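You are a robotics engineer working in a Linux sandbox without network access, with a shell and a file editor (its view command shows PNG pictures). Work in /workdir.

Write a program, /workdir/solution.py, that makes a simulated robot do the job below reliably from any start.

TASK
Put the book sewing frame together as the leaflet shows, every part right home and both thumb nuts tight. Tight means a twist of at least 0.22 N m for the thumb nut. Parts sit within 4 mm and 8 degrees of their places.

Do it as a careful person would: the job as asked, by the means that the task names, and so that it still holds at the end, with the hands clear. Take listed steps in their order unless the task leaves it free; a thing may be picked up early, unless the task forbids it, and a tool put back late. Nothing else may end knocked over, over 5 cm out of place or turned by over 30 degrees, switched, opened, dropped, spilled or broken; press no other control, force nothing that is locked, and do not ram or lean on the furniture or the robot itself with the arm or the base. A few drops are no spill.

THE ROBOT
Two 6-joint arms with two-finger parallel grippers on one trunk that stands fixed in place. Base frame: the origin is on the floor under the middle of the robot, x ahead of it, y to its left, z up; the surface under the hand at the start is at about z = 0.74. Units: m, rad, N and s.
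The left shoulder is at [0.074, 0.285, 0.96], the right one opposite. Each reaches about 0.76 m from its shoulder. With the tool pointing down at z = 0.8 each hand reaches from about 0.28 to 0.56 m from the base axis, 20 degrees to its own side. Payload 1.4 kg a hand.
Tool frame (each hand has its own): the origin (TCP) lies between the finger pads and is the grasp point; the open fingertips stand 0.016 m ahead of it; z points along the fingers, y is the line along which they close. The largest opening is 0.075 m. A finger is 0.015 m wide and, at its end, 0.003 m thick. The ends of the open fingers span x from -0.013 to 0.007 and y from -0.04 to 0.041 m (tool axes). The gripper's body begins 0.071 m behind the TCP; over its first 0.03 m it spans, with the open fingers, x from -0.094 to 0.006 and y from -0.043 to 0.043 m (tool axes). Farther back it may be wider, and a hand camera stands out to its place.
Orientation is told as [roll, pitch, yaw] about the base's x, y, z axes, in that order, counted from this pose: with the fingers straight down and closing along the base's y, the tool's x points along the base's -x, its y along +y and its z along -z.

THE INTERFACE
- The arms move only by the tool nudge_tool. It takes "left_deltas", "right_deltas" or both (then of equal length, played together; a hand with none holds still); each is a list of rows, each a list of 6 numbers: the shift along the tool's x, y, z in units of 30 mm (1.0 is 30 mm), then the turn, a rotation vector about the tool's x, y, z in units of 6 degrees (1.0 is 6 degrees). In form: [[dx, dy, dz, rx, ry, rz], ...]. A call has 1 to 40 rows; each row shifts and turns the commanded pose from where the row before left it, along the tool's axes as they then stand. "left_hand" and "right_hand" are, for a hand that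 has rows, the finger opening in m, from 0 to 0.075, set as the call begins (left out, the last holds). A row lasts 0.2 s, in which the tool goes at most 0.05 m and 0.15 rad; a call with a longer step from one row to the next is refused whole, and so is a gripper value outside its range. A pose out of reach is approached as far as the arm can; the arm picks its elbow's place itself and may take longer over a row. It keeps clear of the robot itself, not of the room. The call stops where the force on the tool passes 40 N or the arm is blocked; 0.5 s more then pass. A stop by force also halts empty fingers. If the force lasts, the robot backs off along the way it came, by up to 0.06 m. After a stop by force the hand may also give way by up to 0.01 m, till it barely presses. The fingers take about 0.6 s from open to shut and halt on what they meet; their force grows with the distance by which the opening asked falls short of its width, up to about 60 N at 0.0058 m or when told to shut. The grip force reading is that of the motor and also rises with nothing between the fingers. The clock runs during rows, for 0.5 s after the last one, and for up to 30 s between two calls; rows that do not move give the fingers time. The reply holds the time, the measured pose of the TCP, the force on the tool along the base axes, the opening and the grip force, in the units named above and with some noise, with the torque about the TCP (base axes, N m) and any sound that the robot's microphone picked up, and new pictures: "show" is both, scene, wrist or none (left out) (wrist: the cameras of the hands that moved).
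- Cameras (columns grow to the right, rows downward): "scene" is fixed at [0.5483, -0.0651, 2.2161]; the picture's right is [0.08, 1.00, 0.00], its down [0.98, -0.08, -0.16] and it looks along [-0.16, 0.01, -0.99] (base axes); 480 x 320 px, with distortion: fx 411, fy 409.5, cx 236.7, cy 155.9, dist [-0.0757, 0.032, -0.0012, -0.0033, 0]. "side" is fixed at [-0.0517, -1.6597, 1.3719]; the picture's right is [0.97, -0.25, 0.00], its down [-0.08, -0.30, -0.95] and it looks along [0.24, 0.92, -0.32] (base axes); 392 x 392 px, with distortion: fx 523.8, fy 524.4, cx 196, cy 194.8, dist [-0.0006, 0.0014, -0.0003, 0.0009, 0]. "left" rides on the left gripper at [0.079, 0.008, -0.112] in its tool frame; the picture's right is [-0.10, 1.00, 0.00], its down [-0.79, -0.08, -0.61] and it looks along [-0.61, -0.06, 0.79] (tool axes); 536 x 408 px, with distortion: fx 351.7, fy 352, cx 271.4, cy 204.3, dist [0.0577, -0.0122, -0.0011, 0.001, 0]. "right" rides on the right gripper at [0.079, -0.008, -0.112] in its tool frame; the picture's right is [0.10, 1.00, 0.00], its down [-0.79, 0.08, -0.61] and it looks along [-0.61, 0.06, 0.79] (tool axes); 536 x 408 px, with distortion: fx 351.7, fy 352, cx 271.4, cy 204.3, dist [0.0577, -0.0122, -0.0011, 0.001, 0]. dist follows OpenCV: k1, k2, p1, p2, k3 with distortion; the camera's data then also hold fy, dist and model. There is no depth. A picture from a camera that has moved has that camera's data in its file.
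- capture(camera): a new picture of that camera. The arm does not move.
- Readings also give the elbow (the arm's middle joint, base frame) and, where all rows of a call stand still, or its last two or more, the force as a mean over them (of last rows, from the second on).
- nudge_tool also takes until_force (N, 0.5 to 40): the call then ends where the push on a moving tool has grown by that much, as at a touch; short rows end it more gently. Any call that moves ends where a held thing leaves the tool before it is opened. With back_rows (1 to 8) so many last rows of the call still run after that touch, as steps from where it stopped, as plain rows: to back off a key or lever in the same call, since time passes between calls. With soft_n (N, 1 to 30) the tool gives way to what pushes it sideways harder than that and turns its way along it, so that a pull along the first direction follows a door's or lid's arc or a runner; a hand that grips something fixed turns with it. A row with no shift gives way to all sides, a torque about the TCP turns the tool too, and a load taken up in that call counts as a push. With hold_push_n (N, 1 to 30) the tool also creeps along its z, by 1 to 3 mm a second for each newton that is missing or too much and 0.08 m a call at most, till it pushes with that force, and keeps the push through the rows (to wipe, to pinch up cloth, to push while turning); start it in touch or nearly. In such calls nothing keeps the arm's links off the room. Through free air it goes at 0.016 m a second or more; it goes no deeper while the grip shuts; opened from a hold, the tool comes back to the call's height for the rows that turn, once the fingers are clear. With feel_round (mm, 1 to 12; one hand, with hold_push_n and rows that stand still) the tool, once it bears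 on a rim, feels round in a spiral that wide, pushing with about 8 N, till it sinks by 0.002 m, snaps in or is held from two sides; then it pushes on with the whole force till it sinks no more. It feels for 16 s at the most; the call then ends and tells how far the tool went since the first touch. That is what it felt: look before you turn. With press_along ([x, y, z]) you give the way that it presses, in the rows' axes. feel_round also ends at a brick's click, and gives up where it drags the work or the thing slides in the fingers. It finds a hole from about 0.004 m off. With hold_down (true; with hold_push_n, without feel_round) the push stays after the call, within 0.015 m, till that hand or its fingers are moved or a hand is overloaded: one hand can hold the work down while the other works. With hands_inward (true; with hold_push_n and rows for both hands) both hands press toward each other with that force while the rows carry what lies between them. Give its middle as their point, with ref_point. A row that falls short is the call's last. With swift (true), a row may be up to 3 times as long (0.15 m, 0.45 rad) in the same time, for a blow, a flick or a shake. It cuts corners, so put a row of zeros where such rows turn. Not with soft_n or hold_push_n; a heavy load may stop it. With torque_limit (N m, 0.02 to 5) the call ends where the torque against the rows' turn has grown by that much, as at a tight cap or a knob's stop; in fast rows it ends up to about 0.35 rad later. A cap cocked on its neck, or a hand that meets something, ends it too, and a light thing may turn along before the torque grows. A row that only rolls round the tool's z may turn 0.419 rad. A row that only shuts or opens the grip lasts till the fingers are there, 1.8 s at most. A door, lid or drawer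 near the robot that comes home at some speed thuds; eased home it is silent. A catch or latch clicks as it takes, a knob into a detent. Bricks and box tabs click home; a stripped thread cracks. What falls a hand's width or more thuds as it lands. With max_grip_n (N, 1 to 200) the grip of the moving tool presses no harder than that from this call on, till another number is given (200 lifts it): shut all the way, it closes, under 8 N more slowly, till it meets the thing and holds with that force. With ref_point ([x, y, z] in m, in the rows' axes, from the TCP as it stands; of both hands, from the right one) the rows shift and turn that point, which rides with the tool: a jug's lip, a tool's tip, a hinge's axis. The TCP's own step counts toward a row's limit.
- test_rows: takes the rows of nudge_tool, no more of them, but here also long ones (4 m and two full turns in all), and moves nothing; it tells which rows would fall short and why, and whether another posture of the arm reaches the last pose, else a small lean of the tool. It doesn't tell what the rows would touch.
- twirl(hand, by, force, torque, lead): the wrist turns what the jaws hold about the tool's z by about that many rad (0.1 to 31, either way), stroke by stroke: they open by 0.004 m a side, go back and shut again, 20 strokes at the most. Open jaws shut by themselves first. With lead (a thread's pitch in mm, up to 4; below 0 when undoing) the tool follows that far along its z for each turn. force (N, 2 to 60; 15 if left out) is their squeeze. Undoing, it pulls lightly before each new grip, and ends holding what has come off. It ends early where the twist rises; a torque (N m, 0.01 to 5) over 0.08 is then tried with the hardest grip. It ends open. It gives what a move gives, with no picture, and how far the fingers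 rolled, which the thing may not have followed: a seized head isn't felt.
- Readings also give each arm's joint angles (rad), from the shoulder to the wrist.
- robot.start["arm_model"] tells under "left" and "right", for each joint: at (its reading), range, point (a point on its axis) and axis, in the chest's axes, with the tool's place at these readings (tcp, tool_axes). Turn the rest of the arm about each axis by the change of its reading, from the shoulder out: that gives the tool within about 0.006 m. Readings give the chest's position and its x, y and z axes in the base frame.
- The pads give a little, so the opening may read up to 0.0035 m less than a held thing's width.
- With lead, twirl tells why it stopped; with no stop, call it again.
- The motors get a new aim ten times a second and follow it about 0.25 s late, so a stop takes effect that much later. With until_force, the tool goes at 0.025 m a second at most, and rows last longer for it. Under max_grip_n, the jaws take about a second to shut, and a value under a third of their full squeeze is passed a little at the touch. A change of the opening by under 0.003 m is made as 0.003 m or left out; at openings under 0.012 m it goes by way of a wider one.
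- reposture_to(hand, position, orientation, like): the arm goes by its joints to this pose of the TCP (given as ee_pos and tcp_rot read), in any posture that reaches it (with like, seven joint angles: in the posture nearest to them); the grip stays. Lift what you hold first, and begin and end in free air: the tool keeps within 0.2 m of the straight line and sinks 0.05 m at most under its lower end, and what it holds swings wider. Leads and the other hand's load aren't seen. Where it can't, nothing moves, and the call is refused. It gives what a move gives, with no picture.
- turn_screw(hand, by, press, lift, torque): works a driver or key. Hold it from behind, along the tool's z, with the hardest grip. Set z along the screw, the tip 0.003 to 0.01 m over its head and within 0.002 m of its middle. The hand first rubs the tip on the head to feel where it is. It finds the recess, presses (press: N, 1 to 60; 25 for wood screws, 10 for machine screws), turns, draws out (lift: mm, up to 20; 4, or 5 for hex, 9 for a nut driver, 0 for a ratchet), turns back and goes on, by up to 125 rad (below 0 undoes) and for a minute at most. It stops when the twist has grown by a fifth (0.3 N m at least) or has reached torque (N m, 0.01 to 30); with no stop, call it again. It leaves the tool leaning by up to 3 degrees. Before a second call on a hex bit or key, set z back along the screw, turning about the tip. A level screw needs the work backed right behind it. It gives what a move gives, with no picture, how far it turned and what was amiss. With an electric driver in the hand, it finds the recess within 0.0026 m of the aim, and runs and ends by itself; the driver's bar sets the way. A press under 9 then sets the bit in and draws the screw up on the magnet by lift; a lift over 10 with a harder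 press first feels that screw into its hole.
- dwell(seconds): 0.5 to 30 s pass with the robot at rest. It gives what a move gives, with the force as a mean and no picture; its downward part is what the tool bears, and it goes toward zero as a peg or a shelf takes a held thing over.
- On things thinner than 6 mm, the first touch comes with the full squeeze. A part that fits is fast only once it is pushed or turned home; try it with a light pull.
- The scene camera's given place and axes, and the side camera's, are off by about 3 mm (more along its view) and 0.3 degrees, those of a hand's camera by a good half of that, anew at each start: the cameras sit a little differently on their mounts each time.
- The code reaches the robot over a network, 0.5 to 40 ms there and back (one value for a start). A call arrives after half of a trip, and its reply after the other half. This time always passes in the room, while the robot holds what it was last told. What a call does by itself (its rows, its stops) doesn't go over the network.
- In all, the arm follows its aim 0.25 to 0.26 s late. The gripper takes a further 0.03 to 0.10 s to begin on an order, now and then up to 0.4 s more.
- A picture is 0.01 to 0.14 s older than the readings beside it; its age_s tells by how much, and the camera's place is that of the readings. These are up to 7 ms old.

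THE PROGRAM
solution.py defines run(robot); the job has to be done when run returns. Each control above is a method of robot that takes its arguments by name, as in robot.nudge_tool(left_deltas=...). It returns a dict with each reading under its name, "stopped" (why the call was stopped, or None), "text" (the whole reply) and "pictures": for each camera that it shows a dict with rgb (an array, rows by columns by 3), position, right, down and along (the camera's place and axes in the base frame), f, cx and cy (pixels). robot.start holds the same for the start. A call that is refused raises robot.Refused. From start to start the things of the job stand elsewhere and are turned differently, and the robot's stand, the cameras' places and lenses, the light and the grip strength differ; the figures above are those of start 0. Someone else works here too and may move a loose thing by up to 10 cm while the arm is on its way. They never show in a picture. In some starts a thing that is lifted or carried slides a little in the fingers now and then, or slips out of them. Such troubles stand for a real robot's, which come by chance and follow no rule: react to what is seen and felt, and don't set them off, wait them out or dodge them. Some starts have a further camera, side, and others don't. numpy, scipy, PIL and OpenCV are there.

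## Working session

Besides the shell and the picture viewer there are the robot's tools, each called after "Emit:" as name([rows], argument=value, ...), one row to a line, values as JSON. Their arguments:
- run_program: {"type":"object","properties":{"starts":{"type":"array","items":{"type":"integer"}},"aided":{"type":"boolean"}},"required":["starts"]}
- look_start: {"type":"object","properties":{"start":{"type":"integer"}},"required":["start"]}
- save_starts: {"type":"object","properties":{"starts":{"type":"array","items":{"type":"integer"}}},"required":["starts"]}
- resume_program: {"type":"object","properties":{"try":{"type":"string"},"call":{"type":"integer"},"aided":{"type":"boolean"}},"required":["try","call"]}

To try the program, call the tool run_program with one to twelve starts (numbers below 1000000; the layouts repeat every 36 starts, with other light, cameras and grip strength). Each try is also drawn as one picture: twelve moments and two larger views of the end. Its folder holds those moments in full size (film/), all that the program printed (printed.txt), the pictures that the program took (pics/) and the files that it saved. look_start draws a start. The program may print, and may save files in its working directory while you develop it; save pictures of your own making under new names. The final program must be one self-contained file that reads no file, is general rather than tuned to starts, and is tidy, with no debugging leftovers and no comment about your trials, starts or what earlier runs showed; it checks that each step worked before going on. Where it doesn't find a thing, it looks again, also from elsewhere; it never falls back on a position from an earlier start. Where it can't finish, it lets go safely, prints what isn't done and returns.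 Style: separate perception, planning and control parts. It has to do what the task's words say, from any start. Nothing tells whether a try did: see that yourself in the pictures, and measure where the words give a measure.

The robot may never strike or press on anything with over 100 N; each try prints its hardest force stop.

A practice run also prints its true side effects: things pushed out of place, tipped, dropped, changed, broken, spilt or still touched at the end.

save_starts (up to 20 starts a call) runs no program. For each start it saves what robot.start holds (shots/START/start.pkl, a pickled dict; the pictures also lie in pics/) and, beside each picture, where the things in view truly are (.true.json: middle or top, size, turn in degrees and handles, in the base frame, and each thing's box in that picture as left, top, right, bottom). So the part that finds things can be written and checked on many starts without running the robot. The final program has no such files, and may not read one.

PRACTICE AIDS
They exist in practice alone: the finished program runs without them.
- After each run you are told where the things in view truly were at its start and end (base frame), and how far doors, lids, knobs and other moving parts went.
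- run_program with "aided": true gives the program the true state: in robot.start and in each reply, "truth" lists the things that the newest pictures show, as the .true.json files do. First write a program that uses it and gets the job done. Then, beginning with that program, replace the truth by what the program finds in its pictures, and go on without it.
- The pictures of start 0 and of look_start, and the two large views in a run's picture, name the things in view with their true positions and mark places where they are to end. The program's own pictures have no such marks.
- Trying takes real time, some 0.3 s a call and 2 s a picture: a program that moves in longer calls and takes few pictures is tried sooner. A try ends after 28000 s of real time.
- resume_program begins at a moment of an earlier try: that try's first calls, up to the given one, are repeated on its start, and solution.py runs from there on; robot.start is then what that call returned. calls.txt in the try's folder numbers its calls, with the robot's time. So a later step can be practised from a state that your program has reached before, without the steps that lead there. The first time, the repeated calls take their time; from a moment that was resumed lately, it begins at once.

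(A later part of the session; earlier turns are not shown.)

```bash
cd /workdir
F='cut -c1-140'; echo 92; grep -v ' bed \| stand \| anchor \| upright \| collar \| nut \| crossbar ' runs/035_start92/log.txt | awk '/> pick c6[0-9]|> pick c7/{f=1} f' | head -22 | $F; echo 102;  awk '/fit hanger@27/{f=1} f' runs/035_start102/log.txt | grep -v ' bed \| stand \| anchor \| upright \| collar \| nut \| crossbar ' | grep -v 'True 0.[89]\|True 1.0' | head -60 | $F; grep -B4 'SETBACK' runs/035_start72/log.txt runs/035_start89/log.txt -h | grep False | $F;  grep -B6 'SETBACK c323' runs/035_start88/log.txt | grep False | $F
```

```text
92
  > pick c76 p22 hanger[ 674 -225  747] right w0.014 risk 2.7 askew 27 cost 6.6 endtilt 0.65
    p23r hanger True 0.56>0.66/91 [ 7.6 -1.8  1.6] [-0.7 -4.4 -1.7] err [-1.2  3.1  0.1] tilt 79/79 yaw 6/-1.0
    p24r hanger True 0.59>0.60/91 [ 7.4 -1.5  0.1] [-1.1 -5.7 -2.1] err [-1.2  3.2  0.1] tilt 79/79 yaw 6/-1.0
    shut 0.0 40.1
    shut 0.0 40.6
  !! SETBACK c90 p24 the fingers missed their part ['move_aside', 'pick', 'grasp', 'squeeze']
  > pick c90 p24 hanger[ 675 -224  747] right w0.056 risk 3.7 askew 79 cost 7.3 endtilt 0.48
    p25r hanger True 0.21>0.91/91 [23.  -3.2  4.4] [-0.7 -7.   0.4] err [-1.9  1.4  0. ] tilt 80/80 yaw -1/-1.0
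  !! SETBACK c94 p25 the hanger lies otherwise than it seemed ['move_aside', 'pick', 'grasp', 'reach_for']
= step 2 move_aside hanger@27 c94 t208 real 225
  > pick c94 p25 hanger[338 -85 747] right w0.02 risk 0 askew 0 cost 1.0 endtilt 0.24
    p26r hanger True 0.93/88 [ 0.2  0.  -0. ] [ 0.  -0.1 -0.1] err [ 0.8  2.6 -0.2] tilt 79/80 yaw 82/81.0
    p27r hanger True 0.92/88 [-0.2 -0.  -0.1] [-0.  -0.  -0.3] err [ 0.8  2.4 -0.2] tilt 79/80 yaw 82/81.0
    shut 0.0184 52.2
    p28r* hanger True 0.90/83 [-0.7  2.7  0. ] [ 2.9  1.  -3.8] err [0.5 2.4 0.2] tilt 82/81 yaw 82/82.0
  > put_down c107 p28 right [ 347 -179  742]
    p29r* hanger True 0.86/83 [-0.   0.9 -0.3] [0.8 0.1 0.2] err [0.1 1.5 1.5] tilt 80/78 yaw -163/-164.0
    p30r hanger True 0.87/88 [0.5 0.7 0.4] [ 0. -1. -0.] err [ 0.1  1.1 -0. ] tilt 79/79 yaw -165/-165.0
= step 2 move_aside hanger@-27 c116 t236 real 260
  > pick c116 p30 hanger[427 180 747] left w0.02 risk 0 askew 0 cost 1.3 endtilt -0.08
    p31l hanger True 0.92/87 [ 0.3 -0.2  0.2] [-0.  -0.1 -0. ] err [0.5 1.6 0. ] tilt 79/79 yaw 172/172.0
    p32l hanger True 0.92/84 [ 0.1 -0.3  0. ] [-0. -0. -0.] err [0.5 1.5 0. ] tilt 79/79 yaw 172/172.0
102
= step 18 fit hanger@27 c851 t1420 real 1994
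  > pick c851 p201 hanger[ 348 -364  746] right w0.02 risk 0 askew 0 cost 1.1 endtilt 0.98
    p202r hanger False 0.42>0.49/84 [-6.1 -1.  -1.9] [ 0.5  3.7 -0.1] err [  1.6  -1.  -14.7] tilt 86/119 yaw -15/-20.0
  !! SETBACK c855 p202 the hanger is not where it was ['fit', 'take', 'pick', 'grasp', 'reach_for']
  > view c855 p202 [ 348 -364  756]
    p203r hanger False 0.20>0.49/75 [ 9.6 -1.5 -1.2] [ -1.9 -10.3  -0.5] err [  1.6  -1.1 -14.7] tilt 86/119 yaw -15/-20.0
  > view c859 p203 [ 348 -364  750]
    p204r hanger False 0.45>0.61/73 [-4.8 -0.4  2. ] [0.  6.2 1.6] 
  > view c862 p204 [ 348 -364  750]
    p205r hanger False 0.35>0.72/88 [-0.8 17.7 -7.4] [36.9  4.7 23.8] 
  overlook [(66, 13), (59, 79), (72, 13), (55, 78)]
  > view c867 p206 [663 125 750]
  > view c871 p207 [589 786 750]
  > view c874 p208 [722 128 750]
  > view c877 p209 [546 784 750]
  > view c880 p210 [ 270 -307  750]
    p211r hanger True 0.55>0.84/80 [-1.7 -1.4 -0.6] [-0.9  0.9 15.3] err [ 15.1  -9.3 -15. ] tilt 78/119 yaw -57/-20.0
  > pick c884 p211 hanger[ 361 -372  746] right w0.02 risk 0 askew 0 cost 1.7 endtilt -1.00
    p212r hanger False 0.19>0.47/85 [-21.6   3.9   5.4] [ 7.5 25.   4. ] err [ 15.   -9.3 -15. ] tilt 78/119 yaw -57/-20.0
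  !! SETBACK c888 p212 the hanger is not where it was ['fit', 'take', 'pick', 'grasp', 'reach_for']
  > view c888 p212 [ 361 -372  756]
    p213r hanger False 0.21>0.20/95 [-11.3   1.2   1.8] [ 3.  13.5  4.9] err [ 15.   -9.3 -15. ] tilt 78/119 yaw -57/-20.0
  > view c892 p213 [ 361 -372  750]
    p214r hanger False 0.29>0.79/86 [0.4 9.  0.9] [21.5 -1.8 -7.6] 
  > view c895 p214 [ 361 -372  750]
    p215r hanger False 0.31>0.68/78 [ 8.4 16.4  3.8] [ 20.1 -12.8  14.6] 
  overlook [(68, 1), (72, 13), (55, 78), (28, -68)]
  > view c900 p216 [676  13 750]
  > view c904 p217 [722 128 750]
  > view c909 p218 [546 785 750]
  > view c912 p219 [ 276 -678  750]
  > view c916 p220 [ 289 -313  750]
  > view c919 p221 [ 439 -272  778]
    p222r hanger False 0.60>0.75/77 [3.6 9.4 2.5] [ 24.6 -10.    2.5] 
  > view c922 p222 [ 287 -526  750]
    p223r hanger True 0.34>0.79/101 [ 9.7 -9.2  1.2] [-14.6 -10.8  26.7] err [-1.7 -8.   6.9] tilt 18/119 yaw 4/-20.0
  > pick c925 p223 hanger[ 344 -371  768] right w0.02 risk 0 askew 0 cost 2.1 endtilt 0.87
    p224r hanger False 0.48>0.46/96 [2.3 1.1 3. ] [-1.1 -3.1  8.1] err [-1.7 -8.   6.9] tilt 18/119 yaw 4/-20.0
  !! SETBACK c929 p224 the hanger is not where it was ['fit', 'take', 'move_aside', 'pick', 'grasp', 'reach_for']
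  > view c929 p224 [ 344 -371  778]
    p225r hanger False 0.41>0.51/57 [-7.8  7.9 -1.5] [ -0.3   8.7 -28.6] err [-1.7 -8.   6.9] tilt 18/119 yaw 4/-20.0
  > view c933 p225 [ 344 -371  750]
    p226r hanger False 0.59>0.64/81 [-0.1  0.  -0.7] [ 0.3  0.3 -3.5] 
  > view c936 p226 [ 344 -371  750]
    p227r hanger False 0.38>0.66/85 [4.4 8.5 2. ] [12.9 -5.   4. ] 
  overlook [(66, 12), (27, -68)]
  > view c941 p228 [662 123 750]
  > view c945 p229 [ 268 -679  750]
  > view c950 p230 [ 292 -294  750]
    p231r hanger False 0.50>0.61/76 [ -7.3 -12.    3.1] [-21.4  13.    5. ] 
  > view c953 p231 [ 454 -292  778]
    p232r hanger False 0.35>0.69/60 [  3.4 -12.4   3.3] [-17.2  -4.7  13.3] 
  > view c956 p232 [ 305 -535  750]
    p233r hanger True 0.48>0.71/85 [-5.2 12.4 -5.1] [19.7  7.2  4.3] err [ 10.3  -4.7 -13.2] tilt 85/119 yaw -36/-20.0
  > pick c959 p233 hanger[ 356 -368  748] right w0.02 risk 0 askew 0 cost 3.3 endtilt -0.30
    p234r hanger False 0.22>0.55/84 [-9.1  7.4 -1.1] [6.9 9.4 4.6] err [ 10.3  -4.7 -13.2] tilt 85/119 yaw -36/-20.0
  !! SETBACK c963 p234 the hanger is not where it was ['fit', 'take', 'move_aside', 'pick', 'grasp', 'reach_for']
  > view c963 p234 [ 356 -368  758]
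    p235r hanger False 0.27>0.59/83 [-20.1  14.9   3.3] [16.8 22.3 -8. ] err [ 10.3  -4.7 -13.2] tilt 85/119 yaw -36/-20.0
  > view c967 p235 [ 356 -368  750]
    p91l collar False 0.00>0.00/68 [-0.  0.  0.] [-0.  0.  0.] err [ 2.3 96.3  0. ] tilt 0/0 yaw -106/-101.0
    p142r nut False 0.00>0.08/78 [20.8 -1.4  0. ] [0. 0. 0.] err [73.5 57.4  0. ] tilt 0/0 yaw 13/104.0
    p94r collar False 0.01>0.02/68 [-0.4  0.1  0. ] [ 0. -0. -0.] err [ 22.9 -89.3   0.1] tilt 0/0 yaw -57/14.0
```

```bash
cd /workdir && wc -l src/*
```

```text
   160 src/a_basics.py
   172 src/b_shapes.py
   167 src/c_parts.py
   165 src/d_vision.py
   163 src/e_world.py
   100 src/f_eyes.py
   376 src/g_bench.py
   251 src/h_plan.py
   172 src/i_plan.py
   191 src/k_arm.py
    50 src/l_fitting.py
   346 src/m_hands.py
   254 src/p_job.py
  2567 total
```

```bash
cd /workdir && cat src/p_job.py
```

```text
# ======================================================================================================
# The job
# ======================================================================================================

EASY_TRANSFER = {"anchor": 3, "upright": 3, "collar": 2.5, "crossbar": 2.5, "nut": 2, "hanger": 2.6}


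class Job:
    def __init__(self, robot):
        world = World()
        arms = {side: Arm(robot, world, side) for side in SIDES}
        self.bench = Bench(world, arms, Eyes(robot, world, arms))
        self.hands = Hands(self.bench)
        self.chance = np.random.default_rng(0)
        self.parts, self.filled, self.tight = {}, [], []
        self.site, self.handle = None, None

    def build(self):
        self.persist(self.survey)
        self.persist(self.lay_out)
        for seat in sorted(SEATS, key=lambda seat: seat != self.handle):
            self.persist(self.fit, seat)
            if seat == self.handle:
                self.persist(self.draw_bed_near)
            if seat.kind == "nut":
                self.persist(self.tighten, seat)

    def persist(self, action, *arguments, tries=10):
        """Repeats an action, putting right what went wrong in between, till it works."""
        trouble = None
        for arm in self.hands.arms:
            arm.shunned = []
        for _ in range(tries):
            try:
                if trouble:
                    self.recover(trouble)
                return action(*arguments)
            except Setback as setback:
                trouble = setback
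        raise trouble

    def recover(self, trouble):
        for arm in self.hands.arms:
            if arm.bound_for is not None and np.isfinite(arm.bound_for).all():
                arm.shunned.append(arm.bound_for)
            arm.bound_for = None
            if arm.held:
                arm.grip(0)
            if arm.held and not arm.spans(arm.hold):
                self.bench.lose(arm.held)
                self.hands.back_off(arm, arm.hold)
            elif arm.held and isinstance(trouble, Awkward):
                self.lay_down(arm)
        if isinstance(trouble, Missing):
            self.check_on(trouble.thing)
        self.find_missing()

    # --- Finding ---

    def survey(self):
        """Finds the bed and the stands, and lets each arm learn from them how far off its readings are."""
        bench = self.bench
        self.overlook()
        if not all(map(bench.knows, bench.things["bed"] + bench.things["stand"])):
            bench.demand = Bench.FAIR_MATCH
            raise Setback("the bed or a stand is not to be seen")
        for arm in self.hands.arms:
            stand = min(bench.things["stand"], key=lambda stand: norm(middle_of(stand) - arm.kinematics.base))
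            for thing, distances in ((bench.bed, [0.37, 0.28]), (stand, [0.33])):
                earlier = []
                for _ in range(6):
                    if distances and self.hands.view(middle_of(thing) + 0.015 * Z, distances[0], earlier, [arm]).get(thing):
                        distances = distances[thing not in bench.unread:]
                if distances:
                    raise Setback(f"the {thing.name} cannot be made out")
        self.find_missing()

    def overlook(self):
        for arm in self.hands.arms:
            self.hands.park(arm)
        return self.bench.overlook()

    def check_on(self, thing):
        """Looks again, from elsewhere, for a thing that did not show, and gives it up for lost if it still does not."""
        seen = self.hands.view(middle_of(thing) + 0.01 * Z, 0.2 + 0.7 * thing.shape.radius, [])
        if not seen.get(thing):
            carried = thing.parent in self.bench.things["stand"] + [self.bench.bed] and not seen.get(thing.parent)
            self.bench.lose(thing.parent if carried else thing)

    def find_missing(self):
        earlier = []
        for place in self.places_to_search() if self.bench.missing() else ():
            if not self.bench.missing():
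                break
            self.hands.view(np.array([*place[:2], self.bench.floor(place) + 0.01]), 0.27, earlier)
        self.bench.demand = Bench.FAIR_MATCH if self.bench.missing() else Bench.CLEAR_MATCH
        if self.bench.missing():
            raise Setback(f"a {self.bench.missing()[0]} cannot be found")

    def places_to_search(self):
        """Where lost things were last, then where the scene camera shows something, then all over the table."""
        bench = self.bench
        last = [middle_of(thing) for thing in itertools.chain(*bench.things.values())
                if not bench.knows(thing) and thing.local[2, 3] > 0 and thing.name not in FURNITURE]
        yield from last * 2
        if not bench.missing():
            return
        for place in self.overlook():
            if all(norm(middle_of(thing) - place) > 0.04 for thing in bench.world.things):
                yield place
        grid = np.array([(x, y, bench.level) for y in (0.1, 0.3, 0.52, -0.1, -0.3, -0.52) for x in (0.3, 0.47, 0.64)])
        grid[:, :2] += self.chance.uniform(-0.035, 0.035, (len(grid), 2))
        yield from sorted(grid, key=lambda place: min((norm(place - other) for other in last), default=0))

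    # --- Laying out ---

    def lay_out(self):
        """Chooses a part for each seat, a site for the bed, and the anchor by which to draw it there. Moves loose
        parts out of the bed's way, and to where they can be taken once the frame stands."""
        bench, bed = self.bench, self.bench.bed.pose()
        for step in STEPS:
            seats = sorted(step, key=lambda seat: (bed @ seat_on_bed(seat))[1, 3])
            self.parts.update(zip(seats, sorted(bench.things[step[0].kind], key=lambda part: middle_of(part)[1])))
        self.site = site = plan_bed(bench, self.parts)
        taken = [(bench.bed.shape, placed) for placed in slide(bed, site, 7)] if norm((bed - site)[:3, 3]) > 0.02 else []
        bar, small = STEPS[3][0], sorted(STEPS[4] + STEPS[5], key=lambda seat: middle_of(self.parts[seat])[1])
        bar_move = self.plan_move(bar, site, taken, [self.parts[seat] for seat in small])
        room_for_bar = [(KINDS["crossbar"].shape, bar_move.goal)] if bar_move else []
        for seat in small:
            self.persist(self.move_aside, seat, site, taken + room_for_bar, tries=6)
        if bar_move:
            self.persist(self.move_aside, bar, site, taken, bar_move.goal, tries=6)
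        self.handle = min(STEPS[0], key=lambda seat: self.plan_fit(seat).cost + abs(seat.x) / 40)

    def plan_move(self, seat, bed, taken, movable=(), first_choice=None):
        """A transfer that brings a seat's part to a better place, or None if it lies well enough."""
        bench, part = self.bench, self.parts[seat]
        used = [self.parts[other] for other in SEATS[:SEATS.index(seat) + 1] if other in self.filled or other.kind != seat.kind]
        future = bodies_of(bench, [part, bench.bed, *used, *movable]) + frame_bodies(bed, seat)
        future += [(BED_BULK, bed)] if len(taken) > 1 else []

        def onward(placed):
            return Pickings(bench, part.name, placed, future).transfer(goals_of(bed, seat), seat.depth * MM).cost

        def trouble(placed):
            return onward(placed) + 0.4 * sum(gaps([(part.shape, placed)], t.shape, t.pose()[None])[0] < 0.015 for t in movable)

        in_the_way = taken and gaps(taken, part.shape, part.pose()[None])[0] < 0.008
        staying = np.inf if in_the_way else min(onward(part.pose()), 100)
        if staying < EASY_TRANSFER[part.name]:
            return None
        move = plan_shift(bench, part, bodies_of(bench, [part, *movable]), taken, trouble, self.chance, first_choice)
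        return move if move.arm and min(onward(move.goal), 99) < staying - 0.4 else None

    def move_aside(self, seat, bed, taken, first_choice=None):
        for _ in range(2):
            move = self.plan_move(seat, bed, taken, first_choice=first_choice)
            if move is None:
                return
            self.hands.pick(self.parts[seat], move)
            self.hands.put_down(move.arm, move.goal)

    def lay_down(self, arm):
        """Lays what a hand holds on a free spot of the table."""
        part = arm.held
        spots = free_spots(self.bench, part.name, bodies_of(self.bench, (part,)), self.chance)[:200]
        goals = (spots[:, None] @ ways_to_lay(part.name)).reshape(-1, 4, 4)
        planner = self.hands.planner(arm, arm.hold.opening)
        cost, _, goal = plan_placing(planner, inverse(part.local)[None], np.zeros(1), goals, 0.02)
        if np.isinf(cost):
            raise Setback(f"there is no place to lay the {part.name} down")
        self.hands.put_down(arm, goal)

    def draw_bed_near(self):
        bench, bed, anchor, target = self.bench, self.bench.bed, self.parts[self.handle], self.site
        for _ in range(4):
            if norm((bed.pose() - target)[:3, 3]) < 0.02:
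                return
            others = bodies_of(bench, (bed, anchor))
            pickings = Pickings(bench, "anchor", anchor.pose(), others + [(bed.shape, bed.pose())])
            for stage in slide(bed.pose(), target, 4)[:0:-1]:
                move = pickings.transfer((stage @ anchor.local)[None], bodies=others + [(bed.shape, stage)])
                if move.arm:
                    self.hands.drag(anchor, move, stage)
                    break
            else:
                return

    # --- Putting together ---

    def base_of(self, seat):
        """The thing that takes a seat's part, and the seat's pose in its frame."""
        if seat.base == "bed":
            return self.bench.bed, seat_on_bed(seat)
        under = next(other for other in SEATS if other.kind == seat.base and other.x in (seat.x, 0))
        base = self.parts[under]
        ways = seat_on_bed(under) @ KINDS[seat.base].symmetries
        return base, inverse(nearest(ways, inverse(self.bench.bed.pose()) @ base.pose())) @ seat_on_bed(seat)

    def plan_fit(self, seat):
        bench, part = self.bench, self.parts[seat]
        goals = goals_of(bench.bed.pose(), seat)
        return Pickings(bench, seat.kind, part.pose(), bodies_of(bench, (part,))).transfer(goals, seat.depth * MM)

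    def take(self, seat, base):
        """Gets a seat's part into a hand: lifted from where it lies, or grasped where it has stuck in its seat."""
        part = self.parts[seat]
        if part.parent is not base and self.plan_fit(seat).cost > EASY_TRANSFER[seat.kind] + 1:
            self.move_aside(seat, self.bench.bed.pose(), [])
        transfer = self.plan_fit(seat)
        if transfer.arm is None:
            if part.parent is None:
                self.bench.lose(part)
            raise Setback(f"the {seat.kind} cannot be taken where it lies")
        (self.hands.grasp if part.parent is base else self.hands.pick)(part, transfer)
        return transfer.arm

    def fit(self, seat):
        part, (base, seat_pose) = self.parts[seat], self.base_of(seat)
        arm = next((arm for arm in self.hands.arms if arm.held is part), None) or self.take(seat, base)
        self.hands.insert(arm, base, seat_pose, seat.depth * MM)
        self.filled.append(seat)
        for upright in self.bench.things["upright"] if seat.kind == "crossbar" else ():
            self.bench.world.hand_over(upright, part)

    def tighten(self, seat):
        nut, (upright, _) = self.parts[seat], self.base_of(seat)
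        cost, *stroke = plan_strokes(self.bench, apply(upright.pose(), NUT_TIGHT * Z), bodies_of(self.bench, (nut,)))
        if np.isinf(cost):
            raise Setback("a thumb nut cannot be turned where it is")
        self.hands.screw(nut, upright, *stroke)
        self.tight.append(seat)

    def withdraw(self):
        """Lays down whatever a hand still holds, and takes both hands clear of the work."""
        for arm in self.hands.arms:
            for action in [self.lay_down] * 2 + [self.hands.park] * 3:
                with contextlib.suppress(Setback):
                    if arm.held or action == self.hands.park:
                        action(arm)

    def undone(self):
        loose = [f"a {seat.kind} is not fitted" for seat in SEATS if seat not in self.filled]
        return loose + ["a thumb nut is not tight"] * (len(POSTS) - len(self.tight))


def run(robot):
    job = Job(robot)
    try:
        job.build()
    except Setback as setback:
        print(f"Not finished, because {setback}:", "; ".join(dict.fromkeys(job.undone())))
    finally:
        job.withdraw()
```

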